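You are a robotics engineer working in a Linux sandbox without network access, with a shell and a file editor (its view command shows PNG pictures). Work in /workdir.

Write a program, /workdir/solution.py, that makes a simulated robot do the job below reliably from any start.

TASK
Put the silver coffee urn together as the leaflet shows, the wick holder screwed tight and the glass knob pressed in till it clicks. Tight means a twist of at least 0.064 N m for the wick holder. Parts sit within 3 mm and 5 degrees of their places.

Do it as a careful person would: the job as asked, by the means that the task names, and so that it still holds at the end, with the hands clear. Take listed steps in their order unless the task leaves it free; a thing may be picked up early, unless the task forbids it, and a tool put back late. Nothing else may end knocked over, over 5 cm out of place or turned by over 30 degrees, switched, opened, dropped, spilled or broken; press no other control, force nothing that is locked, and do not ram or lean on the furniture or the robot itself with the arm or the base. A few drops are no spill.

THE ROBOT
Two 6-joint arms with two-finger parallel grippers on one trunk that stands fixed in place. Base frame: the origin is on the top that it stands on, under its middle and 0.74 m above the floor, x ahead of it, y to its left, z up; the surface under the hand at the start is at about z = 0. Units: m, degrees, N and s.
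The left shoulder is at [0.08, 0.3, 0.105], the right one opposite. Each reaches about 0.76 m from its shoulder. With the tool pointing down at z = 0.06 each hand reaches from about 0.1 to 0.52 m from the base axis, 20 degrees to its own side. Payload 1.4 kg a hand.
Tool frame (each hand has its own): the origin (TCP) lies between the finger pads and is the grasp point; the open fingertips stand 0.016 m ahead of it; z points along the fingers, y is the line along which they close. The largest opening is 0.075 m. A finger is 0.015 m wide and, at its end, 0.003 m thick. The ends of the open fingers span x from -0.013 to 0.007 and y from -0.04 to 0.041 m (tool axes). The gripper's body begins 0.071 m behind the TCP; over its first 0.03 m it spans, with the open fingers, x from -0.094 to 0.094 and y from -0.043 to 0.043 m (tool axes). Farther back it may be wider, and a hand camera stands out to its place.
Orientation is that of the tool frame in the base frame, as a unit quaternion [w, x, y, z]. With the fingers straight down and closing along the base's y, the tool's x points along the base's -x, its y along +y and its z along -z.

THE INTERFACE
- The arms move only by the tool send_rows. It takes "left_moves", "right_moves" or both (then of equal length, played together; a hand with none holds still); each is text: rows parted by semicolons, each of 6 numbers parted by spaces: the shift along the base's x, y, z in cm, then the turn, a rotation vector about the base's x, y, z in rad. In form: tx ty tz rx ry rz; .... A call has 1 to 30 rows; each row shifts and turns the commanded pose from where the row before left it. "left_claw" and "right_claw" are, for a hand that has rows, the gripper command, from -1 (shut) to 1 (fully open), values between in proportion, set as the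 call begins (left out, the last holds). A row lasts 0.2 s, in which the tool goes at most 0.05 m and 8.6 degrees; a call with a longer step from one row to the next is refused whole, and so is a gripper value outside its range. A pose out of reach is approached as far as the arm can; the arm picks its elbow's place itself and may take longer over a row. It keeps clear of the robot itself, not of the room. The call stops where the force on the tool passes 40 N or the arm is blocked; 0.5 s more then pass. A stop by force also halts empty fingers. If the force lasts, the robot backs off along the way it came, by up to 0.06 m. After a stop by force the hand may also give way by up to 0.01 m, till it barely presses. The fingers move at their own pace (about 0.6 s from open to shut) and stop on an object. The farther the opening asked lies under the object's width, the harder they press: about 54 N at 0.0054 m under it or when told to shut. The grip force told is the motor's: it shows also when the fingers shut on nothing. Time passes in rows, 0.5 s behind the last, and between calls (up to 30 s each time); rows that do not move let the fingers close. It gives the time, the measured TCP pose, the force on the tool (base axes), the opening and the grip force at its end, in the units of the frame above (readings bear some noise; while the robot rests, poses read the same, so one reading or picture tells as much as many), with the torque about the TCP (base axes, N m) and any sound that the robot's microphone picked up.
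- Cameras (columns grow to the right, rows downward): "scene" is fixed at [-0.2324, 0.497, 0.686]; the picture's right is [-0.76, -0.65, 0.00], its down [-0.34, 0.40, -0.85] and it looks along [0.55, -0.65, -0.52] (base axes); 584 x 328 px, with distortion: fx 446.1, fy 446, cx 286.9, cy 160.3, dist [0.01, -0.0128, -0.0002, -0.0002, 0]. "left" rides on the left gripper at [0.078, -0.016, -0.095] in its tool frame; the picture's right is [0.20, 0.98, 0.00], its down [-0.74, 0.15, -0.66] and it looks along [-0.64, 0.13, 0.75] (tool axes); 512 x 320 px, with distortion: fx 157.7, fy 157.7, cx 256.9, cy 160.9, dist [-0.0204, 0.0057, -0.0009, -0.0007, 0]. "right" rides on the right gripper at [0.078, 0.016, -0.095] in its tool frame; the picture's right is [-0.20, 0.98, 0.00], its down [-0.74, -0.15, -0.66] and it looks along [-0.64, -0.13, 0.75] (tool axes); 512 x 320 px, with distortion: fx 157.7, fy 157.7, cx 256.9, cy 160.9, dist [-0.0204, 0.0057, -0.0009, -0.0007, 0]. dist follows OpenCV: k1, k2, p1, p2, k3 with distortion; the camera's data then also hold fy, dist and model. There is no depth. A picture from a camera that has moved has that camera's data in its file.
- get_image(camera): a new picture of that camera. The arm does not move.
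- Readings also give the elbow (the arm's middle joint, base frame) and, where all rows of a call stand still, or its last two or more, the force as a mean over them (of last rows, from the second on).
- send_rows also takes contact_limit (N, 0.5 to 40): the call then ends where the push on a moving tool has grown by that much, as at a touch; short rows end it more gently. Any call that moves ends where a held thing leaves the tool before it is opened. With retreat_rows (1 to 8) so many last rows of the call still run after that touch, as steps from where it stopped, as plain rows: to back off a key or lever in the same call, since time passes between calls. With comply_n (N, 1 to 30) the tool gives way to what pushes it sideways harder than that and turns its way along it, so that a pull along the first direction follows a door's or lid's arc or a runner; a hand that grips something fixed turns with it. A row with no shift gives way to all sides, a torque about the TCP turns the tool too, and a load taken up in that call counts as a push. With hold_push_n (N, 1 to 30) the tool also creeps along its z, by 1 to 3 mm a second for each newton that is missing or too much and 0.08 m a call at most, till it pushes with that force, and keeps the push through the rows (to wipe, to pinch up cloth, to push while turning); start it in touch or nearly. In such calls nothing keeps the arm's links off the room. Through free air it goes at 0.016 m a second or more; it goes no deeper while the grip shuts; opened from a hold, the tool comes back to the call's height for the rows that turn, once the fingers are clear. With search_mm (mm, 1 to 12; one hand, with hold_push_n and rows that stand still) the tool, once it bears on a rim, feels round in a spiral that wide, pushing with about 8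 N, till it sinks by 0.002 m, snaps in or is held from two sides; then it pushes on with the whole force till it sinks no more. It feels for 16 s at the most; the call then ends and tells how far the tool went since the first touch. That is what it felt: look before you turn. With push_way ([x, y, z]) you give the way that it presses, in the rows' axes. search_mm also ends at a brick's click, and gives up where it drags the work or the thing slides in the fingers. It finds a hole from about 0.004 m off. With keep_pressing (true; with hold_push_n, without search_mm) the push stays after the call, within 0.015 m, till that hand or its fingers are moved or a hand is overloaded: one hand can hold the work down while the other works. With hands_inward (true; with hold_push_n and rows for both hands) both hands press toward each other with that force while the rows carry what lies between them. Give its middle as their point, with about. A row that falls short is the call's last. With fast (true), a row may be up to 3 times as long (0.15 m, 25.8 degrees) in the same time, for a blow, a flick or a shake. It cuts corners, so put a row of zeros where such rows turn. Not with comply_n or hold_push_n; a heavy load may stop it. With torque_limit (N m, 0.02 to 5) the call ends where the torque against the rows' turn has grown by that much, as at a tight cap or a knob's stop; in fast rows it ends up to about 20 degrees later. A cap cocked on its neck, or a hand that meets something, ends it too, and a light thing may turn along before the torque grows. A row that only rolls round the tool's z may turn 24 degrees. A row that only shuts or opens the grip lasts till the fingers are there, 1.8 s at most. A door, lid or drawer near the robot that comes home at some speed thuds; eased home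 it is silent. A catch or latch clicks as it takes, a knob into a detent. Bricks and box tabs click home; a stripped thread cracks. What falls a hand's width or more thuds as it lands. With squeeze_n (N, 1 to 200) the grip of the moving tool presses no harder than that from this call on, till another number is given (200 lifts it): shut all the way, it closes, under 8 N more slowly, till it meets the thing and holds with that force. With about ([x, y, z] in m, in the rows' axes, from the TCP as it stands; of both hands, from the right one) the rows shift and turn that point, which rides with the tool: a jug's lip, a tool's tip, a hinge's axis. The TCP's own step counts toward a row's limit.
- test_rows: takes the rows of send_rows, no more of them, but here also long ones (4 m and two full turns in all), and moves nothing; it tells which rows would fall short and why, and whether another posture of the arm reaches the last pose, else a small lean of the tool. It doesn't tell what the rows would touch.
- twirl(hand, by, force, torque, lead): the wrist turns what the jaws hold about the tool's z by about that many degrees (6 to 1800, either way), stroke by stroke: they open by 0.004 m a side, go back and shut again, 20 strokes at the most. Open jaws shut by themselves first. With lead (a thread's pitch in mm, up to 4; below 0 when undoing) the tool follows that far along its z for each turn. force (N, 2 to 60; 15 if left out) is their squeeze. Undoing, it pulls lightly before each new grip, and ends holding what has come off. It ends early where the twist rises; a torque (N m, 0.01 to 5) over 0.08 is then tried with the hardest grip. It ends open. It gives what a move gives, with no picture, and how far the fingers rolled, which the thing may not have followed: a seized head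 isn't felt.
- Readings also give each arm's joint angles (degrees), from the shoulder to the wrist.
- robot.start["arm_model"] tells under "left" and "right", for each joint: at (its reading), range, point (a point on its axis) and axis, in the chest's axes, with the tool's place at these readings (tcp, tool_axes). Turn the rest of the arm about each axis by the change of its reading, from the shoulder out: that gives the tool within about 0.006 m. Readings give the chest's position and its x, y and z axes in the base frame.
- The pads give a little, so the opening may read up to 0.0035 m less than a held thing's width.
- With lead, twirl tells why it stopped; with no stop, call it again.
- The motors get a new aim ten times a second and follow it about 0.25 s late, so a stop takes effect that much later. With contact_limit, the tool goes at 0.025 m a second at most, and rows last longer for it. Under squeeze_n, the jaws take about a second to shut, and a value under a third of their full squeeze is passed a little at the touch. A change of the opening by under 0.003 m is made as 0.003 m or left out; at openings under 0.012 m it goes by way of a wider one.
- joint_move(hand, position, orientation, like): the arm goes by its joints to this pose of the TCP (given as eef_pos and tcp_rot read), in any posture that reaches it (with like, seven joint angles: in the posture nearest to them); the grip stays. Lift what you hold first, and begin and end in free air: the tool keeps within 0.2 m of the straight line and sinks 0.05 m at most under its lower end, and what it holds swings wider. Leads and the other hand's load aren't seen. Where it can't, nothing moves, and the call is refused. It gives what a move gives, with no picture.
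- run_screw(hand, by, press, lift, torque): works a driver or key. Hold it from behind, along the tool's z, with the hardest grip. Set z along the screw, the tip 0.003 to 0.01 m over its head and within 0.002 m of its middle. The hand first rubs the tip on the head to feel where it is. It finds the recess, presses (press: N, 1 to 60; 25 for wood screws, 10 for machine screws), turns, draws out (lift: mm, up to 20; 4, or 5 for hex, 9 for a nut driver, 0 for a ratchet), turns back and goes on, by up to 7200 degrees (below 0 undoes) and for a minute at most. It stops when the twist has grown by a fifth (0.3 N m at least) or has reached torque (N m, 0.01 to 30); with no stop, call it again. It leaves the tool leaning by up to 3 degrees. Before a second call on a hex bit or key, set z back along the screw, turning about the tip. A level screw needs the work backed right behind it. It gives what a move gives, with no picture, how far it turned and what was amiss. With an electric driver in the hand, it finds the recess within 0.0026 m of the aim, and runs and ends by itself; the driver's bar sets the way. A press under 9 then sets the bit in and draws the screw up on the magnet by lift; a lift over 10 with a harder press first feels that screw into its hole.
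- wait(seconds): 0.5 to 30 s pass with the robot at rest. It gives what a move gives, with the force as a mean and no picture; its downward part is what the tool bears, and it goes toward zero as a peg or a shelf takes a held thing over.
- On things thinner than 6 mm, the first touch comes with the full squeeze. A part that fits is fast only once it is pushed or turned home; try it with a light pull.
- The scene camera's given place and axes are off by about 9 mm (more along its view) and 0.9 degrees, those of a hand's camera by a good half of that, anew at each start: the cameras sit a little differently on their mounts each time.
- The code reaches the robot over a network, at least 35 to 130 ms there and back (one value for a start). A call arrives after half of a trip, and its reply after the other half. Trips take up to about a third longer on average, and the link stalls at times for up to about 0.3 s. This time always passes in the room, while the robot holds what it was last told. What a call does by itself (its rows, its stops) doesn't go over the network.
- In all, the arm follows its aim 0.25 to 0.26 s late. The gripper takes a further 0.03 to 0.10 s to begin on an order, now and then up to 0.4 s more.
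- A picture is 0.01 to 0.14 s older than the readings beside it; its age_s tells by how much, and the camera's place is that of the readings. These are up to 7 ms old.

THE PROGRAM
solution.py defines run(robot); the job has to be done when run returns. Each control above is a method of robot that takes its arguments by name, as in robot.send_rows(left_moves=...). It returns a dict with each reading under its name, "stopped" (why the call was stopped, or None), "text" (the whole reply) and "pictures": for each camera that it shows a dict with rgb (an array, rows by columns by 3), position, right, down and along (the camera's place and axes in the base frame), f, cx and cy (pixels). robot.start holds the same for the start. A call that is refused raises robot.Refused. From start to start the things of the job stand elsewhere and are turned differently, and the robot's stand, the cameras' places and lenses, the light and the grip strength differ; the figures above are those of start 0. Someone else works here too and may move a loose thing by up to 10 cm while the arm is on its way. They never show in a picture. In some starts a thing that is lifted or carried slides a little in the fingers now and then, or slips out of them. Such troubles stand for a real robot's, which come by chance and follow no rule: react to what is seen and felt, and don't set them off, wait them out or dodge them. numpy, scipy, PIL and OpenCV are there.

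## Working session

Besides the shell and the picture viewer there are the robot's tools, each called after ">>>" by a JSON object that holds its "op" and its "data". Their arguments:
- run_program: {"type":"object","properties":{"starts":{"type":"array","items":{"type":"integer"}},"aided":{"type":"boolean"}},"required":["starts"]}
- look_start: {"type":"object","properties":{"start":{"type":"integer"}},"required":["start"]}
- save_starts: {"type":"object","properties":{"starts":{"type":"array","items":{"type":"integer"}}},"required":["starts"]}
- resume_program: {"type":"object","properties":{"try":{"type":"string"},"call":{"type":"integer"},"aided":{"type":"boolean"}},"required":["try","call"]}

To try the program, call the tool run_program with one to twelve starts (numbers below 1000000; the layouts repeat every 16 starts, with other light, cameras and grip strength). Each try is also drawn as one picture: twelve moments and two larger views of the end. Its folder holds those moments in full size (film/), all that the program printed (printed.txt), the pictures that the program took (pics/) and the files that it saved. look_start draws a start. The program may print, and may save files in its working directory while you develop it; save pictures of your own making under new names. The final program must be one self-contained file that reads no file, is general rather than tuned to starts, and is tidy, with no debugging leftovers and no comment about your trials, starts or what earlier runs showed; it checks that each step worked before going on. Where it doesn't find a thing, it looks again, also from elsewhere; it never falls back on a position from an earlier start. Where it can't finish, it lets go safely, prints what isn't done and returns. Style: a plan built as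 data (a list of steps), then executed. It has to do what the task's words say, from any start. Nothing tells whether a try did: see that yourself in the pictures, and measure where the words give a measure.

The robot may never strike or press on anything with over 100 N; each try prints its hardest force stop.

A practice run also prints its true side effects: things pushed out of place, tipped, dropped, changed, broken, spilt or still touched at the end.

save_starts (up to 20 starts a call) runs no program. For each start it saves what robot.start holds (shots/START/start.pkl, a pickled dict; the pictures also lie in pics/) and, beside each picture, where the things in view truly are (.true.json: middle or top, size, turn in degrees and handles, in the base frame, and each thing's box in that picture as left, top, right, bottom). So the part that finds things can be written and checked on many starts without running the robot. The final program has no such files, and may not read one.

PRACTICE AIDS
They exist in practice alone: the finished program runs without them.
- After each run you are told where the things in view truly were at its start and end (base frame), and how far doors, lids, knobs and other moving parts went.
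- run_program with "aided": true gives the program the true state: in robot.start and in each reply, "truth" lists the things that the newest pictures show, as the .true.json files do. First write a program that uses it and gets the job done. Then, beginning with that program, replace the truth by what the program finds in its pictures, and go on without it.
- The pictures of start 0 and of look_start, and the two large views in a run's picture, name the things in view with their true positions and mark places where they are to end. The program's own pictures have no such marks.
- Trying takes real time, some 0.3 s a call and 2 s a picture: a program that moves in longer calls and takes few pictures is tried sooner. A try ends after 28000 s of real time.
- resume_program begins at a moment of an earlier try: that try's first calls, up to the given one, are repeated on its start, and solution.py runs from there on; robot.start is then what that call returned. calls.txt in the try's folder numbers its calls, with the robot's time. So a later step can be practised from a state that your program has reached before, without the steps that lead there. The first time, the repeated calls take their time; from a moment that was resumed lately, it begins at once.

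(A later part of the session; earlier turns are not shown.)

```bash
cd /workdir && cat dev/head.py dev/kin.py dev/calib.py dev/grip.py
```

```text
from collections import namedtuple
from itertools import product

import cv2
import numpy as np
from scipy import ndimage, sparse
from scipy.spatial.distance import cdist
from scipy.spatial.transform import Rotation
from head import *  #DEV

# ---------------------------------------------------------------- geometry
UP = np.array([0.0, 0.0, 1.0])
FINGERS_DOWN = np.diag([-1.0, 1.0, -1.0])


def rot(axis, degrees):
    c, s = np.cos(np.radians(degrees)), np.sin(np.radians(degrees))
    if axis == "x":
        return np.array([[1, 0, 0], [0, c, -s], [0, s, c]])
    if axis == "y":
        return np.array([[c, 0, s], [0, 1, 0], [-s, 0, c]])
    return np.array([[c, -s, 0], [s, c, 0], [0, 0, 1]])


def from_rotvec(v):
    return Rotation.from_rotvec(v).as_matrix()


def to_rotvec(m):
    return Rotation.from_matrix(m).as_rotvec()


def unit(v):
    v = np.asarray(v, float)
    return v / np.linalg.norm(v)


def frame(rotation=None, origin=(0.0, 0.0, 0.0)):
    t = np.eye(4)
    if rotation is not None:
        t[:3, :3] = rotation
    t[:3, 3] = origin
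    return t


def inverse(t):
    return frame(t[:3, :3].T, -t[:3, :3].T @ t[:3, 3])


def apply(t, points):
    return np.asarray(points) @ t[:3, :3].T + t[:3, 3]


def wrap(degrees):
    return (degrees + 180.0) % 360.0 - 180.0


def lifted(pose, height):
    return frame(None, height * UP) @ pose


def slant(a, b=np.eye(4)):
    """Degrees between the z axes of two poses."""
    return float(np.degrees(np.arccos(np.clip(a[:3, 2] @ b[:3, 2], -1, 1))))


def levelled(pose, up=UP):
    """The pose tipped about its origin until its z axis points up."""
    axis = np.cross(pose[:3, 2], up)
    angle = np.arctan2(np.linalg.norm(axis), pose[:3, 2] @ up)
    return frame(from_rotvec(angle * unit(axis + 1e-12 * pose[:3, 0])) @ pose[:3, :3], pose[:3, 3])


def tool_axes(heading, pitch=0.0):
    """Fingers down, then raised by pitch toward the heading; the jaws close level."""
    return rot("z", heading) @ rot("y", -pitch) @ FINGERS_DOWN


# -------------------------------------------------------------- kinematics
SIDE = {"left": 1.0, "right": -1.0}
UPPER_ARM, FOREARM, WRIST_DROP = 0.264, np.array([0.245, 0.0, 0.06]), 0.074
WRIST_TO_TCP = np.array([-0.044, 0.0, -0.1663])
JOINT_RANGE = np.array([[-148, 148], [-88, 118], [2, 175], [-88, 88], [-88, 88], [-118, 118]], float)


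def arm_base(hand):
    return np.array([0.06, 0.3 * SIDE[hand], 0.105])


def joints_of(reading, hand):
    a, s = reading[hand + "_joint angles"], SIDE[hand]
    return np.array([-s * a[0], a[1], a[3], a[4], s * (a[5] - 90.0), s * a[6]])


def links(hand, q):
    """Frames of shoulder, elbow, wrist pitch, wrist yaw, roll and tool."""
    shoulder = frame(rot("z", q[0]), arm_base(hand)) @ frame(rot("y", q[1]), (0.02, 0, 0))
    elbow = shoulder @ frame(rot("y", q[2] - 90), (0, 0, UPPER_ARM))
    pitch = elbow @ frame(rot("y", q[3] - 90), FOREARM)
    yaw = pitch @ frame(rot("x", q[4]), (0, 0, -WRIST_DROP))
    roll = yaw @ frame(rot("z", q[5]))
    return shoulder, elbow, pitch, yaw, roll, roll @ frame(FINGERS_DOWN, WRIST_TO_TCP)


def forward(hand, q):
    return links(hand, q)[-1]


def solve_joints(hand, tool):
    """Joint angles for a tool pose, or None where the arm is too short."""
    roll = tool[:3, :3] @ FINGERS_DOWN
    wrist = tool[:3, 3] - roll @ WRIST_TO_TCP - arm_base(hand)
    heading = np.degrees(np.arctan2(wrist[1], wrist[0]))
    local = rot("z", -heading) @ roll
    lean = np.degrees(np.arctan2(local[0, 2], local[2, 2]))
    side = -np.degrees(np.arcsin(np.clip(local[1, 2], -1, 1)))
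    spin = np.degrees(np.arctan2(local[1, 0], local[1, 1]))
    x, _, z = rot("z", -heading) @ wrist + WRIST_DROP * rot("y", lean)[:, 2] - (0.02, 0, 0)
    fore, span = np.linalg.norm(FOREARM), np.hypot(x, z)
    if not abs(UPPER_ARM - fore) + 0.02 < span < UPPER_ARM + fore - 0.004:
        return None
    shoulder = np.degrees(np.arctan2(x, z) - np.arccos((UPPER_ARM**2 + span**2 - fore**2) / (2 * UPPER_ARM * span)))
    bend = np.degrees(np.arccos((span**2 - UPPER_ARM**2 - fore**2) / (2 * UPPER_ARM * fore)))
    elbow = bend + np.degrees(np.arctan2(FOREARM[2], FOREARM[0]))
    return np.array([heading, shoulder, elbow, lean - shoulder - elbow + 180, side, spin])


def tool_reading(reading, hand):
    w, x, y, z = reading[hand + "_tcp_rot"]
    return frame(Rotation.from_quat([x, y, z, w]).as_matrix(), reading[hand + "_eef_pos"])


def jacobian(hand, q, point):
    """Shift of a point on the hand (m) and turn of the hand (rad) for each degree of each joint."""
    shoulder, elbow, pitch, yaw, roll, _ = links(hand, q)
    origins = np.array([arm_base(hand)] + [f[:3, 3] for f in (shoulder, elbow, pitch, yaw, roll)])
    axes = np.array([UP, shoulder[:3, 1], elbow[:3, 1], pitch[:3, 1], yaw[:3, 0], roll[:3, 2]])
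    return np.radians(np.vstack([np.cross(axes, point - origins).T, axes.T]))


def gravity_torques(hand, q, load):
    """Rough torque (N m) of the links' weight, and of a held load (kg, place in the tool frame), at each joint."""
    shoulder, elbow, pitch, yaw, roll, tool = links(hand, q)
    masses = [(1.2, apply(shoulder, (0, 0, 0.132))), (1.0, apply(elbow, (0.12, 0, 0.05))),
              (0.4, apply(pitch, (0, 0, -0.05))), (0.35, apply(yaw, (0, 0, -0.02))),
              (0.6, apply(roll, (-0.02, 0, -0.08))), (load[0], apply(tool, load[1]))]
    torques = np.zeros(6)
    for i, (mass, place) in enumerate(masses):
        torques[:i + 2] += np.degrees(-9.81 * mass * jacobian(hand, q, place)[2, :i + 2])
    return torques


def pose_gap(a, b):
    """Shift and rotation vector, in base axes, that take pose b to pose a."""
    return np.r_[a[:3, 3] - b[:3, 3], to_rotvec(a[:3, :3] @ b[:3, :3].T)]


def motor_angles(reading, hand):
    """Joint angles, sharpened by the finer reading of the tool's pose."""
    q = joints_of(reading, hand)
    tool = forward(hand, q)
    weight = np.repeat([1 / 0.00012, 1 / 0.001], 3)
    j = jacobian(hand, q, tool[:3, 3]) * weight[:, None]
    gap = pose_gap(tool_reading(reading, hand), tool) * weight
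    return q + np.linalg.solve(j.T @ j + np.eye(6) / 0.045**2, j.T @ gap)
from kin import *  #DEV

# ------------------------------------------------------------------ cameras
def camera_pose(picture):
    u, _, vt = np.linalg.svd(np.array([picture["right"], picture["down"], picture["along"]]).T)
    return frame(u @ vt, picture["position"])


class View:
    """A hand camera's picture, with the motors' state at the time."""

    def __init__(self, picture, arm, motors, flank, load, width):
        self.rgb = np.ascontiguousarray(picture["rgb"])
        self.size = np.array(self.rgb.shape[1::-1])
        self.focal = np.array([picture["f"], picture.get("fy", picture["f"])], float)
        self.middle = np.array([picture["cx"], picture["cy"]], float) - 0.5
        self.dist = np.array(picture.get("dist", np.zeros(5)), float)
        self.arm, self.motors, self.flank, self.width = arm, motors, flank, width
        self.torques = gravity_torques(arm.name, motors, load)
        self.slack = np.zeros(6)
        self.hidden = np.zeros(self.rgb.shape[:2], bool)
        self.place()

    def place(self):
        self.joints = self.motors + self.arm.bend(self.torques, self.flank) + self.slack
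        self.tool = self.arm.foot @ forward(self.arm.name, self.joints)
        self.pose = self.tool @ self.arm.mount

    def pixels(self, points):
        """Pixels of points given in the camera's frame; far outside the picture if behind it."""
        depth = np.maximum(points[..., 2], 1e-3)
        x, y = np.clip(points[..., 0] / depth, -9, 9), np.clip(points[..., 1] / depth, -9, 9)
        k1, k2, p1, p2, k3 = self.dist
        r2 = np.minimum(x * x + y * y, 4.5)
        radial = 1 + r2 * (k1 + r2 * (k2 + r2 * k3))
        u = x * radial + 2 * p1 * x * y + p2 * (r2 + 2 * x * x)
        v = y * radial + p1 * (r2 + 2 * y * y) + 2 * p2 * x * y
        return np.stack([u, v], -1) * self.focal + self.middle

    def project(self, points):
        return self.pixels(apply(inverse(self.pose), points))

    def sees(self, pixels, border=2):
        inside = np.all((pixels >= border) & (pixels <= self.size - 1 - border), axis=-1)
        column, row = np.moveaxis(np.clip(np.rint(pixels), 0, self.size - 1).astype(int), -1, 0)
        return inside & ~self.hidden[row, column]


# --------------------------------------------------------- self-calibration
NO_LOAD = (0.0, (0.0, 0.0, 0.0))
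OFFSET, MOUNT, SAG, PLAY, FOOT = (slice(k, k + 6) for k in range(0, 30, 6))
ARM_PRIOR = np.r_[np.zeros(12), 0, 0.045, 0.07, 0.28, 0.9, 0.55, 0.125, 0.02, 0.005, 0.02, 0.05, 0.025, np.zeros(6)]
ARM_SPREAD = np.r_[2, 0.6, 0.6, 2.5, 2, 3, 0.0035, 0.0025, 0.007, [0.006] * 3, 1e-4, 0.025, 0.03, 0.1, 0.3, 0.3, [0.025] * 6, [0.008] * 3, 0.005, 0.005, 1e-5]
JOINT_SLACK = np.array([0.04, 0.025, 0.025, 0.04, 0.05, 0.04])


class ArmModel:
    """What lies between the motors' readings and the true hand: offsets, sag, play and the camera's mount."""

    def __init__(self, name, start):
        self.name = name
        self.drawn_mount = inverse(tool_reading(start, name)) @ camera_pose(start["pictures"][name])
        self.params = ARM_PRIOR.copy()

    @property
    def mount(self):
        error = self.params[MOUNT]
        return self.drawn_mount @ frame(from_rotvec(error[3:]), error[:3])

    @property
    def foot(self):
        error, base = self.params[FOOT], arm_base(self.name)
        return frame(from_rotvec(error[3:]), base + error[:3]) @ frame(None, -base)

    def bend(self, torques, flank):
        return self.params[OFFSET] + self.params[SAG] * torques - self.params[PLAY] * flank


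def stereographic_rays(columns, rows):
    x, y = (columns - 300.0) / 480.0, (rows - 210.0) / 480.0
    return np.stack([2 * x, 2 * y, 1 - x * x - y * y], -1) / (1 + x * x + y * y)[..., None]


def landmarks(view):
    """Rays and descriptors of SIFT features, found on a projection that keeps shapes up to the picture's edge."""
    pixels = view.pixels(stereographic_rays(*np.meshgrid(np.arange(600.0), np.arange(420.0)))).astype(np.float32)
    grey = cv2.remap(cv2.cvtColor(view.rgb, cv2.COLOR_RGB2GRAY), pixels, None, cv2.INTER_CUBIC, None, cv2.BORDER_REPLICATE)
    usable = cv2.erode(np.uint8(view.sees(pixels)), np.ones((9, 9), np.uint8))
    sift = cv2.SIFT_create(1200, contrastThreshold=0.012, enable_precise_upscale=True)
    keys, codes = sift.detectAndCompute(grey, usable)
    keep = [i for i, key in enumerate(keys) if key.size < 14]
    if not keep:
        return np.zeros((0, 3)), np.zeros((0, 128), np.float32)
    return stereographic_rays(*np.array([keys[i].pt for i in keep]).T), np.sqrt(codes / codes.sum(1, keepdims=True))[keep]


def pair_up(a, b):
    """Indices of descriptors that are clearly each other's best match."""
    if min(len(a), len(b)) < 10:
        return np.zeros((2, 0), int)
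    likeness = a @ b.T
    rows, best = np.arange(len(a)), likeness.argmax(1)
    first, mutual = likeness[rows, best], likeness.argmax(0)[best] == rows
    likeness[rows, best] = 0
    rows = rows[mutual & (1 - first < 0.55 * (1 - likeness.max(1)))]
    return np.array([rows, best[rows]])


def epipolar_miss(a, b, baseline):
    """Angle (rad) by which two rays from the ends of a baseline fail to meet."""
    across_a, across_b = np.cross(baseline, a), np.cross(baseline, b)
    return np.sum(across_a * b, 1) / np.sqrt(np.sum(across_a**2 + across_b**2, 1) + 1e-8)


def calibrate(arms, views):
    """Fits the arms' models so that the rays to the same landmark meet; returns how many do for each arm."""
    marks = [landmarks(view) for view in views]
    ends, rays = [], []
    for i, j in zip(*np.triu_indices(len(views), 1)):
        gap = pose_gap(views[i].pose, views[j].pose)
        if np.linalg.norm(gap[:3]) > 0.015 and views[i].pose[:3, 2] @ views[j].pose[:3, 2] > 0.3:
            first, second = pair_up(marks[i][1], marks[j][1])
            if len(first) >= 12:
                ends.append(np.tile([i, j], (len(first), 1)))
                rays.append(np.stack([marks[i][0][first], marks[j][0][second]], 1))
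    if not ends:
        return {arm.name: 0 for arm in arms}
    ends, rays = np.vstack(ends), np.vstack(rays)
    width, count = len(ARM_PRIOR), len(views)
    owner = np.array([arms.index(view.arm) for view in views])
    firmness = np.concatenate([ARM_SPREAD] * len(arms) + [JOINT_SLACK] * count)**-2.0
    columns = (6 * ends[:, :, None] + np.arange(6)).ravel()
    for scale in (0.03, 0.02, 0.012, 0.008, 0.005, 0.004, 0.003, 0.002, 0.002, 0.0015, 0.0015, 0.0015):
        poses = np.array([view.pose for view in views])[ends]
        a, b = np.einsum("nkij,nkj->kni", poses[..., :3, :3], rays)
        baseline = poses[:, 1, :3, 3] - poses[:, 0, :3, 3]
        miss = epipolar_miss(a, b, baseline)
        slopes = np.zeros((len(miss), 12))
        for k, nudge in enumerate(1e-6 * np.eye(3)):
            slopes[:, 6 + k] = (epipolar_miss(a, b, baseline + nudge) - miss) / 1e-6
            slopes[:, 3 + k] = (epipolar_miss(a + np.cross(nudge, a), b, baseline) - miss) / 1e-6
            slopes[:, 9 + k] = (epipolar_miss(a, b + np.cross(nudge, b), baseline) - miss) / 1e-6
        slopes[:, :3] = -slopes[:, 6:9]
        weight = 1 / (1 + (miss / (2 * scale))**2) / (2 * scale)
        by_pose = sparse.csr_matrix(((slopes * weight[:, None]).ravel(), columns, 12 * np.arange(len(miss) + 1)), (len(miss), 6 * count))
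        chain = np.zeros((6 * count, len(firmness)))
        for k, view in enumerate(views):
            eye = apply(inverse(view.arm.foot), view.pose[:3, 3])
            j = jacobian(view.arm.name, view.joints, eye)
            own = chain[6 * k:6 * k + 6, owner[k] * width:(owner[k] + 1) * width]
            own[:, OFFSET], own[:, SAG], own[:, PLAY] = j, j * view.torques, -j * view.flank
            own[:, MOUNT] = np.kron(np.eye(2), view.pose[:3, :3])
            own[:, FOOT] = np.eye(6)
            own[:3, FOOT][:, 3:] = np.cross(np.eye(3), eye - arm_base(view.arm.name)).T
            chain[6 * k:6 * k + 6, len(arms) * width + 6 * k:][:, :6] = j
        drift = np.concatenate([arm.params - ARM_PRIOR for arm in arms] + [view.slack for view in views])
        info = chain.T @ (by_pose.T @ by_pose).toarray() @ chain + np.diag(firmness)
        change = -np.linalg.solve(info, chain.T @ (by_pose.T @ (miss * weight)) + firmness * drift)
        for k, arm in enumerate(arms):
            arm.params += change[k * width:(k + 1) * width]
        for view, slack in zip(views, change[len(arms) * width:].reshape(-1, 6)):
            view.slack += slack
            view.place()
    calibrate.info, calibrate.miss, calibrate.ends, calibrate.rays = info, miss, ends, rays  #DEV
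    meeting = owner[ends[np.abs(miss) < 0.003]]
    return {arm.name: int(np.sum(meeting == k)) for k, arm in enumerate(arms)}
from calib import *  #DEV

# ------------------------------------------------------------ gripper shape
FINGER_SECTIONS = np.array([[16, -6, 6, 2.5], [8, -12, 7, 3], [-10, -22, 7, 5.5], [-52, -60, 9, 22], [-72, -85, 10, 24]]) / 1000
PALM = np.array([[x, y, z] for x, y in ((-0.094, -0.045), (-0.094, 0.045), (0.012, -0.045), (0.012, 0.045), (0.029, -0.033), (0.029, 0.033))
                 for z in (-0.071, -0.101)])


def finger_corners(width, side):
    """Corners of the finger's cross-sections, from the tip up, in the tool's frame."""
    return np.array([[[x, side * (width / 2 + y), z] for x in (far, near) for y in (0, thick)]
                     for z, far, near, thick in FINGER_SECTIONS])


def gripper_mask(view):
    mask, to_camera = np.zeros(view.rgb.shape[:2], np.uint8), inverse(view.arm.mount)
    solids = [PALM] + [corners[k:k + 2].reshape(-1, 3) for corners in (finger_corners(view.width, -1), finger_corners(view.width, 1))
                       for k in range(len(FINGER_SECTIONS) - 1)]
    for solid in solids:
        cv2.fillConvexPoly(mask, cv2.convexHull(np.int32(16 * view.pixels(apply(to_camera, solid)))), 1, shift=4)
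    return cv2.dilate(mask, cv2.getStructuringElement(cv2.MORPH_ELLIPSE, (7, 7))) > 0
```

```bash
cd /workdir && cat dev/shapes.py dev/fit.py
```

```text
from grip import *  #DEV

# -------------------------------------------------------------- part shapes
# Half sections (radius, height, and how well the corner shows as a line), in mm, anticlockwise.
SECTIONS = {
    "plinth": [[(0, 0, 0), (60.6, 0, 0), (61.3, 5.1, 1), (59.2, 8, 0), (43.3, 8, 0), (43.3, 11.8, 1), (41.4, 14, 1), (25.1, 14, 1),
                (23.1, 11.8, 1), (23, 8, 0), (0, 8, 0)]],
    "burner": [[(0, 0, 0), (22.4, 0, 0), (22.3, 16.6, 0.5), (20.2, 18.7, 0), (5, 20.7, 0), (4.7, 30, 0.5), (0, 30, 0)]],
    "wick holder": [[(0, 0, 0), (13, 0, 0), (13.1, 10, 1), (4.5, 13, 0), (4.5, 16, 0), (3.8, 16, 0), (3.8, 20.7, 0), (0, 21, 0)]],
    "stand": [[(44.2, 0, 0), (49.4, 0, 0), (49, 5.3, 1), (43.8, 5.5, 1)],
              [(30.3, 49, 0), (35.4, 49.3, 0), (36, 62, 1), (32, 62, 0.5), (30.5, 59.5, 1)]],
    "pot": [[(0, 0, 0), (29.8, 0, 0), (30, 5, 0), (35.7, 5, 0), (41.4, 22, 0), (42, 77, 0), (43.5, 78.3, 0), (42.9, 80, 0),
             (42.9, 86.7, 1), (39.7, 86.6, 1), (39.8, 18, 0), (30, 12, 0), (18.8, 3, 1), (0, 3, 0)]],
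    "stem": [[(0, 0, 0), (17.3, 0.7, 0), (18, 3, 1), (2.6, 11, 0), (2.6, 37.5, 0), (8.4, 37.8, 0), (9, 40, 1), (2.6, 40, 0),
              (2.6, 87, 0), (1.1, 90, 0), (0, 90, 0)]],
    "basket": [[(3, 0, 0), (29.7, 0, 0), (30, 32, 1), (28.1, 32, 1), (28, 2, 0), (6.4, 2, 0), (6.5, 32, 1), (3.1, 32, 1)]],
    "spreader": [[(3, 0, 0), (30.8, 0, 0), (31.1, 3, 1), (6.5, 3, 0), (6.5, 13, 1), (3, 13, 1)]],
    "lid": [[(0, 0, 0), (38.7, 0, 0), (39, 4, 0), (43, 4.2, 0), (43.5, 6.8, 1), (13.2, 22.2, 0), (13.4, 32.8, 1), (9.9, 32.8, 1),
             (9.5, 24, 0), (0, 24, 0)]],
    "knob": [[(0, 0, 0), (8.2, 0, 0), (8.5, 5, 0), (12.2, 6.5, 0), (13.3, 13, 0), (12.8, 20.4, 0), (8.5, 24.8, 0), (0, 26, 0)]],
}
# Legs, handles and tap: thickness (radius), bearings about the axis, and middle line (radius, height).
TUBES = {
    "stand": [(2.8, (45, 135, 225, 315), [(38, 52), (40.5, 46), (44.5, 38), (44, 28), (43, 18), (45, 11), (46.5, 5)])],
    "pot": [(3.3, (90, 270), [(44.5, 71), (51, 76), (55, 79), (63, 76), (66, 68), (65, 57.5), (61, 50), (54, 42), (45, 36)]),
            (3.0, (0,), [(44, 23.5), (62, 23), (70, 20), (73, 14)]),
            (2.2, (0,), [(56.5, 28), (56.5, 42.5)])],
}
FOLD = {"stand": 90, "pot": 360}


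def along_line(corners, spacing):
    """Evenly spaced points on a polyline, and its direction there."""
    run = np.r_[0, np.cumsum(np.linalg.norm(np.diff(corners, axis=0), axis=1))]
    marks = np.linspace(0, run[-1], int(run[-1] / spacing) + 2)
    points = np.column_stack([np.interp(marks, run, column) for column in np.transpose(corners)])
    way = np.gradient(points, axis=0)
    return points, way / np.linalg.norm(way, axis=1, keepdims=True)


class Shape:
    """A solid of revolution about z, with the tubes that stand out from it."""

    def __init__(self, name):
        loops = [np.array(loop, float) * (0.001, 0.001, 1) for loop in SECTIONS[name]]
        self.corner, self.marked = np.vstack(loops)[:, :2], np.vstack(loops)[:, 2]
        self.side = np.vstack([np.roll(loop, -1, 0) - loop for loop in loops])[:, :2]
        self.length = np.linalg.norm(self.side, axis=1)
        self.normal = self.side[:, ::-1] * (1, -1) / self.length[:, None]
        before = np.concatenate([np.roll(block, 1) for block in np.split(np.arange(len(self.side)), np.cumsum([len(l) for l in loops])[:-1])])
        self.normal_before = self.normal[before]
        self.convex = np.sum(self.normal_before * self.side, 1) < 0
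        self.real = self.corner[:, 0] + np.abs(self.side[:, 0]) > 0
        self.radius, self.height = self.corner.max(0)
        self.middle = np.array([0, 0, self.height / 2])

        tubes = [np.zeros((0, 7))]
        for thickness, bearings, line in TUBES.get(name, ()):
            for bearing in bearings:
                points, way = along_line(np.insert(np.array(line) / 1000, 1, 0, axis=1) @ rot("z", -bearing), 0.003)
                tubes.append(np.column_stack([points, way, np.full(len(points), thickness / 1000)]))
        self.tube, self.tube_way, self.tube_radius = np.split(np.vstack(tubes), (3, 6), axis=1)

        solid = np.zeros((800, 400), np.uint8)
        cv2.fillPoly(solid, [np.int32(16 * (loop[:, :2] / 0.0005 + (0, 300))) for loop in loops], 1, shift=4)
        self.field = 0.0005 * (ndimage.distance_transform_edt(1 - solid) - ndimage.distance_transform_edt(solid))
        flat = np.vstack([along_line(loop[:, :2], 0.012)[0] for loop in loops] + [self.corner[self.convex]])
        self.skin = np.vstack([[r * rot("z", angle)[0] + z * UP for angle in np.linspace(0, 360, int(r / 0.002) + 1, endpoint=False)]
                               for r, z in flat] + [self.tube[::2]])
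        self.skin_radius = np.r_[np.zeros(len(self.skin) - len(self.tube[::2])), self.tube_radius[::2, 0]]

    def distance(self, points):
        """From points in the shape's frame to its surface; below zero inside."""
        cell = np.array([points[:, 2] / 0.0005 + 300, np.hypot(points[:, 0], points[:, 1]) / 0.0005])
        gap = ndimage.map_coordinates(self.field, cell, order=1, mode="nearest")
        near = np.flatnonzero(gap < 0.06)
        if len(self.tube) and len(near):
            gap[near] = np.minimum(gap[near], np.min(cdist(points[near], self.tube[::2]) - self.tube_radius[::2, 0], 1))
        return gap

    def blocks(self, points, eye):
        """Which of the lines from points to an eye (both in the shape's frame) pass through the solid."""
        ray = (eye - points)[:, None, :]
        corner, side, (nr, nz) = self.corner[self.real], self.side[self.real], self.normal[self.real].T
        p = points[:, None, :]
        level, climb = nr * corner[:, 0] + nz * (corner[:, 1] - p[..., 2]), nz * ray[..., 2]
        a = nr**2 * np.sum(ray[..., :2]**2, -1) - climb**2
        b = nr**2 * np.sum(ray[..., :2] * p[..., :2], -1) + level * climb
        c = nr**2 * np.sum(p[..., :2]**2, -1) - level**2
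        root = np.sqrt(np.maximum(b * b - a * c, 0))
        t = (-b + np.stack([root, -root])) / np.where(np.abs(a) < 1e-14, 1e-14, a)
        hit = p + t[..., None] * ray
        dr, dz = np.hypot(hit[..., 0], hit[..., 1]) - corner[:, 0], hit[..., 2] - corner[:, 1]
        along = (dr * side[:, 0] + dz * side[:, 1]) / np.sum(side**2, 1)
        return np.any((t > 0) & (t < 1) & (along >= 0) & (along <= 1) & (np.abs(dr * nr + dz * nz) < 1e-5), (0, 2))

    def edges(self, eye, spacing):
        """Points, tangents and weights of the outline and of the marked corners that an eye sees."""
        range_, bearing = np.hypot(eye[0], eye[1]), np.arctan2(eye[1], eye[0])
        rings = np.flatnonzero((self.corner[:, 0] > 0.002) & (self.convex | (self.marked > 0)))
        counts = np.maximum(2 * np.pi * self.corner[rings, 0] / spacing, 8).astype(int)
        ring = np.repeat(rings, counts)
        turn = np.concatenate([(np.arange(n) + 0.5) * 2 * np.pi / n for n in counts])
        sight = np.column_stack([range_ * np.cos(turn), np.full(len(turn), eye[2])]) - self.corner[ring]
        front, front_before = np.sum(sight * self.normal[ring], 1) > 0, np.sum(sight * self.normal_before[ring], 1) > 0
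        weight = np.where(front != front_before, 1.0 * self.convex[ring], self.marked[ring] * front)
        lift = self.normal[ring] + self.normal_before[ring]

        nr, nz = self.normal.T
        grazing = (nr * self.corner[:, 0] - nz * (eye[2] - self.corner[:, 1])) / np.where(np.abs(nr * range_) < 1e-9, 1e-9, nr * range_)
        walls = np.flatnonzero((np.abs(grazing) < 0.97) & (nr > 0.01) & self.real)
        counts = np.rint(self.length[walls] / spacing).astype(int)
        wall = np.tile(np.repeat(walls, counts), 2)
        share = np.tile(np.concatenate([np.zeros(0)] + [(np.arange(n) + 0.5) / n for n in counts]), 2)
        wall_turn = np.arccos(grazing[wall]) * np.repeat([1, -1], len(wall) // 2)

        turn = bearing + np.r_[turn, wall_turn]
        out = np.column_stack([np.cos(turn), np.sin(turn)])

        def spun(flat):
            return np.column_stack([out * flat[:, :1], flat[:, 1]])
        points = spun(np.vstack([self.corner[ring], self.corner[wall] + share[:, None] * self.side[wall]]))
        tangents = spun(np.vstack([0 * lift, self.side[wall] / self.length[wall, None]]))
        tangents[:len(ring), :2] = out[:len(ring), ::-1] * (-1, 1)
        weight = np.r_[weight, np.ones(len(wall))]
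        keep = np.flatnonzero(weight > 0)
        keep = keep[~self.blocks((points + 0.0003 * spun(np.vstack([lift, self.normal[wall]])))[keep], eye)]
        self.source = np.r_[ring, wall][keep], np.r_[0 * ring, share][keep], out[keep]  #DEV
        return points[keep], tangents[keep], weight[keep]

    def tube_edges(self, eye):
        """Points and tangents of the tubes' outlines."""
        aside = np.cross(self.tube_way, eye - self.tube)
        aside *= self.tube_radius / np.linalg.norm(aside, axis=1, keepdims=True)
        points, tangents = np.vstack([self.tube + aside, self.tube - aside]), np.vstack([self.tube_way] * 2)
        keep = ~self.blocks(points, eye)
        return points[keep], tangents[keep]


SHAPES = {name: Shape(name) for name in SECTIONS}
MASS = {"burner": 0.06, "wick holder": 0.02, "stand": 0.08, "pot": 0.25, "stem": 0.02, "basket": 0.03, "spreader": 0.02, "lid": 0.07, "knob": 0.02}
from shapes import *  #DEV

# ------------------------------------------------------------- pose fitting
def prepare(view):
    """Adds the gripper's mask and the colour gradients, in units of what counts as a clear edge."""
    view.hidden = gripper_mask(view)
    smooth = cv2.GaussianBlur(view.rgb.astype(np.float32), (0, 0), 0.6)
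    dx, dy = cv2.Scharr(smooth, -1, 1, 0) / 32, cv2.Scharr(smooth, -1, 0, 1) / 32
    tensor = np.dstack([(dx * dx).sum(2), (dx * dy).sum(2), (dy * dy).sum(2)])
    grain = np.percentile(tensor[..., 0] + tensor[..., 2], 30)
    view.tensor = tensor / np.float32(9 * grain + 25)
    return view


def edge_strength(view, pixels, normals):
    """How strongly the colour changes across, rather than along, a line through the pixels."""
    xx, xy, yy = np.moveaxis(cv2.remap(view.tensor, pixels.astype(np.float32), None, cv2.INTER_CUBIC), -1, 0)
    nx, ny = normals[..., 0], normals[..., 1]
    across = xx * nx * nx + 2 * xy * nx * ny + yy * ny * ny
    return np.sqrt(np.maximum(across - 3 * (xx + yy - across), 0))


def outline(shape, pose, view, eye, screens=()):
    """Edge points of a shape that a camera at eye can see; screens are other solids in the base frame."""
    local = apply(inverse(pose), eye[:3, 3])
    points, tangents, weight = shape.edges(local, 2.5 * np.linalg.norm(local - shape.middle) / view.focal[0])
    ahead = apply(inverse(eye) @ pose, points)
    keep = view.sees(view.pixels(ahead), 3) & (ahead[:, 2] > 0.02)
    for other, place in screens:
        to_other = inverse(place) @ view.pose
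        sight, centre = unit(ahead.mean(0)) if keep.any() else UP, apply(inverse(to_other), other.middle)
        if keep.any() and np.linalg.norm(np.cross(sight, centre)) < 2 * (other.radius + other.height + shape.radius):
            keep[keep] = ~other.blocks(apply(to_other, ahead[keep]), to_other[:3, 3])
    outline.keep = keep  #DEV
    return points[keep], tangents[keep], weight[keep]


def drawn(view, to_camera, points, tangents):
    """Pixels of edge points, and the edge's normals in the picture."""
    ahead = apply(to_camera, points)
    pixels = view.pixels(ahead)
    run = view.pixels(ahead + 1e-5 * tangents @ to_camera[:3, :3].T) - pixels
    return pixels, run[:, ::-1] * (1, -1) / (np.linalg.norm(run, axis=1, keepdims=True) + 1e-12)


def match_edges(view, to_camera, points, tangents, reach):
    """For each model point: the edge's normal in the picture, the way (px) to the best edge near it, and its merit."""
    pixels, normals = drawn(view, to_camera, points, tangents)
    steps = np.arange(-np.ceil(5 * reach) - 1, np.ceil(5 * reach) + 2) / 2
    probes = pixels[:, None] + steps[:, None] * normals[:, None]
    strength = edge_strength(view, probes, normals[:, None]) * view.sees(probes, 0)
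    left, mid, right = strength[:, :-2], strength[:, 1:-1], strength[:, 2:]
    way = steps[1:-1] + 0.25 * (left - right) / np.minimum(left - 2 * mid + right, -1e-6)
    merit = np.where((mid > left) & (mid >= right), mid**2 / (1 + mid**2) * np.exp(-0.5 * np.minimum((way / reach)**2, 50)), 0)
    rows, best = np.arange(len(points)), merit.argmax(1)
    return normals, np.clip(way[rows, best], steps[0], steps[-1]), merit[rows, best]


class Fit:
    """A shape's pose, drawn to the edges in some views and held back by a prior."""

    def __init__(self, shape, pose, views, spread, screens=(), held=False, reaches=(2.5, 1.8, 1.2, 0.9, 0.7, 0.7)):
        eyes = [view.arm.mount if held else view.pose for view in views]
        firmness = np.diag(np.asarray(spread, float)**-2.0) if np.ndim(spread) == 1 else spread
        self.pose, drift = pose, np.zeros(6)
        for k, reach in enumerate(reaches):
            if k % 3 == 0:
                outlines = [outline(shape, self.pose, view, eye, screens) for view, eye in zip(views, eyes)]
            centre = apply(self.pose, shape.middle)
            self.info, pull = firmness.copy(), -firmness @ drift
            self.merits, self.sizes = np.zeros(len(views)), np.zeros(len(views))
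            for i, (view, eye, (points, tangents, weight)) in enumerate(zip(views, eyes, outlines)):
                if len(points) < 6:
                    continue
                normals, way, merit = match_edges(view, inverse(eye) @ self.pose, points, tangents, reach)
                placed = apply(self.pose, points)
                ahead = apply(inverse(eye), placed)
                slope = np.column_stack([normals, -np.sum(normals * ahead[:, :2], 1) / ahead[:, 2]]) * view.focal[0] / ahead[:, 2:]
                slope = slope @ eye[:3, :3].T
                slope = np.hstack([slope, np.cross(placed - centre, slope)])
                trust = weight * merit / (reach + 0.3)**2
                self.info += slope.T @ (slope * trust[:, None])
                pull += slope.T @ (trust * way)
                self.merits[i], self.sizes[i] = weight @ merit, weight.sum()
            step = np.linalg.solve(self.info, pull)
            drift += step
            self.pose = frame(from_rotvec(step[3:]), centre + step[:3]) @ frame(None, -centre) @ self.pose
        self.score = self.merits.sum() / (self.sizes.sum() + 10)


def fit_turn(shape, pose, views, angles):
    """The pose turned about its axis, by one of the angles, so that its tubes lie on edges."""
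    def score(angle):
        found, seen = 0.0, 10.0
        for view in views:
            to_camera = inverse(view.pose) @ pose @ frame(rot("z", angle))
            points, tangents = shape.tube_edges(inverse(to_camera)[:3, 3])
            if len(points):
                pixels, normals = drawn(view, to_camera, points, tangents)
                strength, shown = edge_strength(view, pixels[None], normals[None])[0], view.sees(pixels)
                found, seen = found + shown @ (strength**2 / (1 + strength**2)), seen + shown.sum()
        return found / seen
    best = max(angles, key=score)
    return pose @ frame(rot("z", max(best + np.arange(-2, 2.1, 0.5), key=score)))
```

```bash
cd /workdir && cat dev/scan.py dev/hand.py dev/scene.py
```

```text
from fit import *  #DEV

# ------------------------------------------------------------ finding parts
BOARD = 0.008
DIRECTIONS, BRASS, COOL = 8, 8, 9
TINTS = {"burner": (BRASS, 0.012, 0.012), "wick holder": (BRASS, 0.006, 0.009), "knob": (COOL, 0.014, 0.007)}
TILE, GRID = 0.075, 0.0025


def clue_maps(view):
    """Undistorted maps of the lines in each direction, of brass and of cool colour."""
    if not hasattr(view, "clues"):
        grid = np.dstack(np.meshgrid(np.arange(view.size[0]), np.arange(view.size[1])))
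        pixels = view.pixels(np.dstack([(grid - view.middle) / view.focal, np.ones(grid.shape[:2])])).astype(np.float32)
        usable = np.float32(view.sees(pixels))
        maps = []
        for angle in np.arange(DIRECTIONS) * np.pi / DIRECTIONS:
            strength = edge_strength(view, pixels, np.float32([np.cos(angle), np.sin(angle)]))
            line = usable * strength**2 / (1 + strength**2)
            maps.append(cv2.GaussianBlur(line, (0, 0), 0.8) - 0.9 * cv2.GaussianBlur(line, (0, 0), 4))
        red, green, blue = np.moveaxis(cv2.remap(cv2.GaussianBlur(view.rgb.astype(np.float32), (0, 0), 1), pixels, None, cv2.INTER_LINEAR), -1, 0)
        total = red + green + blue + 30
        maps += [np.clip(((green - blue) / total - 0.1) / 0.06, 0, 1), np.clip(((blue - red) / total + 0.1) / 0.07, 0, 1)]
        view.clues, view.usable = np.float16(np.array(maps) * usable), usable
    return view.clues, view.usable


def gather(view, points, layers, shifts):
    """The clues under the points, and whether they are in sight, for each shift of them all."""
    clues, usable = clue_maps(view)
    lens = np.array([[view.focal[0], 0, view.middle[0] + 0.5], [0, view.focal[1], view.middle[1] + 0.5], [0, 0, 1]]) @ view.pose[:3, :3].T
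    u, v, w = np.float32(lens @ (points - view.pose[:3, 3]).T)[:, None, :] + np.float32(lens @ shifts.T)[:, :, None]
    w = 1 / np.maximum(w, 0.01)
    index = np.clip(v * w, 0, view.size[1] - 1).astype(np.int32) * view.size[0] + np.clip(u * w, 0, view.size[0] - 1).astype(np.int32)
    return clues.take(index + layers * usable.size).astype(np.float32), usable.take(index)


def tint_score(name, pose, views, shifts=np.zeros((1, 3))):
    """How far the part's colour is found inside it, and not around it."""
    if name not in TINTS:
        return np.ones(len(shifts))
    layer, height, radius = TINTS[name]
    circle = np.array([rot("z", angle)[0] for angle in range(0, 360, 45)])
    inside = apply(pose, radius * circle + height * UP)
    around = apply(pose, height * UP) + (SHAPES[name].radius + 0.009) * circle
    found, seen = np.sum([gather(view, np.vstack([inside, around]), layer, shifts) for view in views], 0).reshape(2, -1, 2, 8).sum(3)
    return np.maximum((found / (seen + 2)) @ (1, -1), 0)


def best_views(views, point, count, limit=0.42):
    """The views that see a point from nearest by and most from above."""
    def cost(view):
        sight = view.pose[:3, 3] - point
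        halo = view.project(point + 0.025 * np.vstack([np.eye(3)[:2], -np.eye(3)[:2], 0 * UP]))
        return np.linalg.norm(sight) * (1.4 - 0.4 * unit(sight)[2]) / max(view.sees(halo).mean(), 0.01)**0.7
    return [view for price, _, view in sorted((cost(v), k, v) for k, v in enumerate(views))[:count] if price < limit]


def scan(name, rest, tiles):
    """Likely poses of a part, best first: the pose rest, shifted over tiles given as (middle, views)."""
    shape, found = SHAPES[name], []
    steps = np.arange(-TILE / 2, TILE / 2, GRID)
    shifts = np.array([[x, y, 0] for x in steps for y in steps])
    for middle, views in tiles:
        pose = frame(None, (*middle, 0)) @ rest
        tint = tint_score(name, pose, views, shifts)
        if tint.max() < 0.25:
            continue
        total, count = np.zeros(len(shifts)), np.full(len(shifts), 40.0)
        for view in views:
            points, tangents, _ = shape.edges(apply(inverse(pose), view.pose[:3, 3]), shape.radius / 8)
            every = max(1, len(points) // 50)
            points, tangents = apply(pose, points[::every]), tangents[::every] @ pose[:3, :3].T
            run = view.project(points + 1e-4 * tangents) - view.project(points)
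            layers = np.rint(np.arctan2(-run[:, 0], run[:, 1]) / np.pi * DIRECTIONS).astype(np.int32) % DIRECTIONS
            clues, seen = gather(view, points, layers, shifts)
            total, count = total + clues.sum(1), count + seen.sum(1)
        score = (total / count + 0.1 * (name in TINTS)) * tint
        found.append((score.max(), frame(None, shifts[score.argmax()]) @ pose))
    return sorted(found, key=lambda item: -item[0])


def tiles_over(views, low, high):
    middles = [(x, y) for x in np.arange(low[0] + TILE / 2, high[0] + TILE / 2, TILE) for y in np.arange(low[1] + TILE / 2, high[1] + TILE / 2, TILE)]
    tiles = [(middle, best_views(views, np.r_[middle, 0.02], 4)) for middle in middles]
    return [tile for tile in tiles if tile[1]]
from scan import *  #DEV

# --------------------------------------------------------------------- arms
WIDEST = 0.075
STIFFNESS = np.array([1.4, 1.4, 1.4, 0.175, 0.175, 0.175])


class Trouble(Exception):
    """A step did not go as planned."""


class Link:
    """The robot's calls, and its last reading."""

    def __init__(self, robot):
        self.robot, self.reading = robot, robot.start
        self.hands = {name: Hand(self, name) for name in SIDE}

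    def send(self, **order):
        self.reading = self.robot.send_rows(**order)
        for hand in self.hands.values():
            hand.update()
        return self.reading


class Hand:
    """One arm: where it truly is, what it holds, and the moves that it can make."""

    def __init__(self, link, name):
        self.link, self.name, self.model = link, name, ArmModel(name, link.reading)
        self.motors = motor_angles(link.reading, name)
        self.aim, self.flank = self.motors.copy(), np.zeros(6)
        self.held, self.hold = None, None

    def update(self):
        motors = motor_angles(self.link.reading, self.name)
        moved = motors - self.motors
        self.motors, self.flank = motors, np.clip(self.flank + np.where(np.abs(moved) > 0.08, moved / 0.14, 0), -1, 1)

    @property
    def load(self):
        return (MASS[self.held], apply(self.hold, SHAPES[self.held].middle)) if self.held else NO_LOAD

    @property
    def joints(self):
        return self.motors + self.model.bend(gravity_torques(self.name, self.motors, self.load), self.flank)

    @property
    def tool(self):
        return self.pose_at(self.joints)

    @property
    def width(self):
        return self.link.reading[self.name + "_grip_width"]

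    @property
    def lag(self):
        """How far the tool is from its command."""
        return pose_gap(forward(self.name, self.motors), forward(self.name, self.aim))

    @property
    def twist(self):
        return self.link.reading[self.name + "_ft_torque"][2]

    def pose_at(self, joints):
        return self.model.foot @ forward(self.name, joints)

    def room(self, joints):
        """Degrees left to the nearest joint stop."""
        motors = joints - self.model.params[OFFSET]
        return np.min([motors - JOINT_RANGE[:, 0], JOINT_RANGE[:, 1] - motors])

    def solve(self, tool, room=1.0):
        joints = solve_joints(self.name, inverse(self.model.foot) @ tool)
        return joints if joints is not None and self.room(joints) >= room else None

    def bearing(self, point):
        x, y, _ = np.asarray(point) - arm_base(self.name)
        return np.degrees(np.arctan2(y, x))

    def polar(self, inward, radius, height, turn, pitch, roll=0.0):
        """A tool pose about the arm's base, mirrored for the two sides."""
        sign = -SIDE[self.name]
        place = arm_base(self.name) * (1, 1, 0) + rot("z", sign * inward) @ (radius, 0, height)
        return frame(tool_axes(sign * (inward + turn), pitch) @ rot("z", sign * roll), place)

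    def arc(self, start, end, step=0.025):
        """Joint angles from start to end, in steps of one row."""
        poses = [forward(self.name, q) for q in np.linspace(start, end, 5)]
        gaps = np.array([pose_gap(a, b) for a, b in zip(poses, poses[1:])])
        rows = 4 * max(np.linalg.norm(gaps[:, :3], axis=1).max() / step, np.linalg.norm(gaps[:, 3:], axis=1).max() / (4 * step))
        return list(np.linspace(start, end, int(rows) + 2)[1:])

    def line(self, start, end, step=0.008):
        """Joint angles that take the tool straight from pose to pose, or None."""
        gap = pose_gap(end, start)
        shares = np.linspace(0, 1, int(max(np.linalg.norm(gap[:3]) / step, np.linalg.norm(gap[3:]) / 0.08)) + 2)[1:]
        path = [self.solve(frame(from_rotvec(s * gap[3:]) @ start[:3, :3], start[:3, 3] + s * gap[:3]), 0) for s in shares]
        return None if any(q is None for q in path) else path

    def send(self, aims, width=None, **options):
        """Commands motor angles row by row; tells why the call stopped, if it did."""
        poses = [forward(self.name, q) for q in [self.aim, *aims]]
        rows = [" ".join(f"{v:.5f}" for v in pose_gap(b, a) * np.repeat([100, 1], 3)) for a, b in zip(poses, poses[1:])]
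        options[self.name + "_moves"] = ";".join(rows)
        if width is not None:
            options[self.name + "_claw"] = 2 * min(width, WIDEST) / WIDEST - 1
        stopped = self.link.send(**options)["stopped"]
        self.aim = self.motors.copy() if stopped else np.array(aims[-1])
        note_call(self, options)  #LOG
        return stopped

    def follow(self, path, **options):
        if path is None:
            raise Trouble("a pose is out of the arm's reach")
        aims = [q - self.model.bend(gravity_torques(self.name, q, self.load), 0) for q in path]
        aims = self.arc(self.aim, aims[0], 0.033)[:-1] + aims
        for first in range(0, len(aims), 30):
            stopped = self.send(aims[first:first + 30], **options)
            if stopped:
                raise Trouble(f"the {self.name} arm was stopped: {stopped}")

    def steer(self, goal, **options):
        self.follow(self.line(self.tool, goal), **options)

    def shift(self, start, end, step=0.008, **options):
        """Moves the command by the way from one pose to another, wherever the tool is."""
        path, origin = self.line(start, end, step), self.solve(start, 0)
        if path is None or origin is None:
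            raise Trouble("a pose is out of the arm's reach")
        return self.send([self.aim + q - origin for q in path], **options)

    def settle(self, goal, tolerance=0.0005, tries=8):
        """Corrects the command until the tool stands at the goal; tells whether it does."""
        for attempt in range(tries + 1):
            gap = pose_gap(goal, self.tool)
            if np.linalg.norm(gap[:2]) < tolerance and abs(gap[2]) < 1.5 * tolerance:
                return True
            joints = self.solve(goal, 0)
            if attempt == tries or joints is None or np.linalg.norm(self.lag[:3]) > 0.008:
                return np.linalg.norm(gap[:3]) < 3 * tolerance
            self.send(self.arc(self.aim, self.aim + 0.7 * (joints - self.joints)))

    def leaning(self, joints, push):
        """By how much the motors have to be commanded on for the tool to push straight down (N)."""
        return np.degrees(jacobian(self.name, joints, forward(self.name, joints)[:3, 3])[2]) * -push / STIFFNESS

    def ease(self):
        """Takes the command back to where the tool is."""
        self.send(self.arc(self.aim, self.motors, 0.01))

    def grip(self, width, **options):
        self.send([self.aim], width, **options)

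    def look(self):
        picture = self.link.robot.get_image(camera=self.name)["pictures"][self.name]
        return prepare(View(picture, self.model, self.motors, self.flank, self.load, self.width))
from hand import *  #DEV

# ---------------------------------------------------------------- the table
LOOSE = np.array([0.01, 0.01, 0.01, 0.2, 0.2, 0.2])
KNOWN = np.array([0.001, 0.001, 0.0007, 0.012, 0.012, 0.012])
WORK_AREA = (0.08, -0.75), (0.5, 0.55)
BY_SIZE = ("pot", "stand", "lid", "basket", "spreader", "burner", "stem", "wick holder", "knob")
TOPPLED = {"knob": (53, 90)}
CONVINCING = 0.3


def middle_of(name, pose):
    return apply(pose, SHAPES[name].middle)


def tipped(name, pose, tilt, bearing):
    """The pose tipped about the part's middle."""
    middle = middle_of(name, pose)
    return frame(rot("z", bearing) @ rot("y", tilt) @ rot("z", -bearing), middle) @ frame(None, -middle) @ pose


def hand_body(hand, width):
    """Points on the hand, in the tool's frame, and the radius of the ball round each."""
    levels = np.array([16, 11, 6, 0, -7, -15, -24, -36, -50, -70]) / 1000
    points = [PALM, np.array([[x, y, -0.071] for x in (-0.094, -0.06, -0.025, 0.012) for y in (-0.045, -0.015, 0.015, 0.045)])]
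    for side in (-1, 1):
        corners = finger_corners(width, side)[::-1].reshape(len(FINGER_SECTIONS), 12)
        rings = np.column_stack([np.interp(levels, corners[:, 2], column) for column in corners.T]).reshape(-1, 4, 3)
        points += [rings.reshape(-1, 3), (rings[:, :2] + rings[:, 2:]).reshape(-1, 3) / 2]
    points, camera = np.vstack(points), hand.model.mount[:3, 3]
    balls = [(*camera, 0.02), (0.05, camera[1], -0.108, 0.01), (0.025, camera[1], -0.118, 0.012), (-0.044, 0, -0.125, 0.045), (-0.044, 0, -0.17, 0.045)]
    return np.vstack([points, np.array(balls)[:, :3]]), np.r_[np.zeros(len(points)), np.array(balls)[:, 3]]


def distance_to_bar(points, start, end):
    way = end - start
    share = np.clip((points - start) @ way / (way @ way), 0, 1)
    return np.linalg.norm(points - start - share[:, None] * way, axis=1)


class Scene:
    """Where the parts are believed to be."""

    def __init__(self):
        self.poses, self.table = {}, 0.0

    def screens(self, name):
        return [(SHAPES[other], pose) for other, pose in self.poses.items() if other != name]

    def taken(self, name, pose):
        """Whether another part already fills that place."""
        skin = apply(pose, SHAPES[name].skin)
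        for shape, other in self.screens(name):
            apart = np.linalg.norm((middle_of(name, pose) - apply(other, shape.middle))[:2])
            if apart < 0.7 * (shape.radius + SHAPES[name].radius) or shape.distance(apply(inverse(other), skin)).min() < -0.004:
                return True
        return False

    def fit(self, name, guesses, views, spread=LOOSE):
        """The best fit from several guesses at a part's pose."""
        shape, screens = SHAPES[name], self.screens(name)
        fits = [Fit(shape, guess, views, spread, screens) for guess in guesses]
        best = max(fits, key=lambda fit: fit.score - 0.02 * (fit is not fits[0]))
        return Fit(shape, best.pose, views, spread, screens)

    def variants(self, name, pose):
        """A part standing there, leaning on an edge, or fallen over."""
        guesses = [pose] + [tipped(name, pose, 14, bearing) for bearing in range(0, 360, 60)]
        return guesses + [tipped(name, pose, tilt, bearing) for tilt in TOPPLED.get(name, ()) for bearing in range(0, 360, 45)]

    def search(self, name, views, tiles, levels):
        """The best fit of a part anywhere on the tiles, or None."""
        found = [item for level in levels for item in scan(name, frame(None, level * UP), tiles)]
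        fits = []
        for _, pose in sorted(found, key=lambda item: -item[0]):
            nearest = best_views(views, middle_of(name, pose), 5, 0.5)
            if nearest and not self.taken(name, pose):
                fit = self.fit(name, [pose], nearest)
                fit.views, fit.start = nearest, pose
                fits.append(fit)
            if len(fits) == 5:
                break
        if not fits:
            return None
        best = max(fits, key=lambda fit: fit.score * min(1.0, 2 * tint_score(name, fit.pose, fit.views)[0]))
        fit = self.fit(name, [best.pose] + self.variants(name, best.start)[1:], best.views)
        note("search", name, [round(f.score, 2) for f in fits], round(fit.score, 2), fit.pose[:3, 3] * 1000, round(slant(fit.pose), 1))  #LOG
        if name in FOLD:
            fit.pose = fit_turn(SHAPES[name], fit.pose, best_views(views, middle_of(name, fit.pose), 10, 0.5), range(0, FOLD[name], 3))
        return fit if fit.score > CONVINCING else None

    def gaps(self, hand, path, width, carried=None, ignore=()):
        """The least distance, along a path, from the hand and what it carries to each obstacle."""
        body, radius = hand_body(hand, width)
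        if carried:
            name, hold = carried
            body, radius = np.vstack([body, apply(hold, SHAPES[name].skin)]), np.r_[radius, SHAPES[name].skin_radius]
        clouds = [apply(hand.pose_at(joints), body) for joints in path]
        base = arm_base(hand.name)
        own = min(np.min(distance_to_bar(cloud, base, links(hand.name, joints)[1][:3, 3]) - radius) for cloud, joints in zip(clouds, path))
        points, radius = np.vstack(clouds), np.tile(radius, len(path))
        back = max([0.425] + [middle_of(n, p)[0] + SHAPES[n].radius + 0.005 for n, p in self.poses.items()])
        gaps = [own - 0.04, np.min(distance_to_bar(points, base, base * (1, 1, 0)) - radius) - 0.055,
                np.min(np.hypot(points[:, 0], points[:, 1]) - radius) - 0.055,
                np.min(points[:, 2] - radius) - self.table - BOARD,
                np.min(back + 0.3 * points[:, 2] - points[:, 0] - radius)]
        for name, pose in self.poses.items():
            near = np.sum((points - middle_of(name, pose))**2, 1) < (radius + SHAPES[name].radius + SHAPES[name].height / 2 + 0.06)**2
            if name in ignore or not near.any():
                gaps.append(0.06)
            else:
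                gaps.append(np.min(SHAPES[name].distance(apply(inverse(pose), points[near])) - radius[near]))
        return np.minimum(gaps, 0.06)
```

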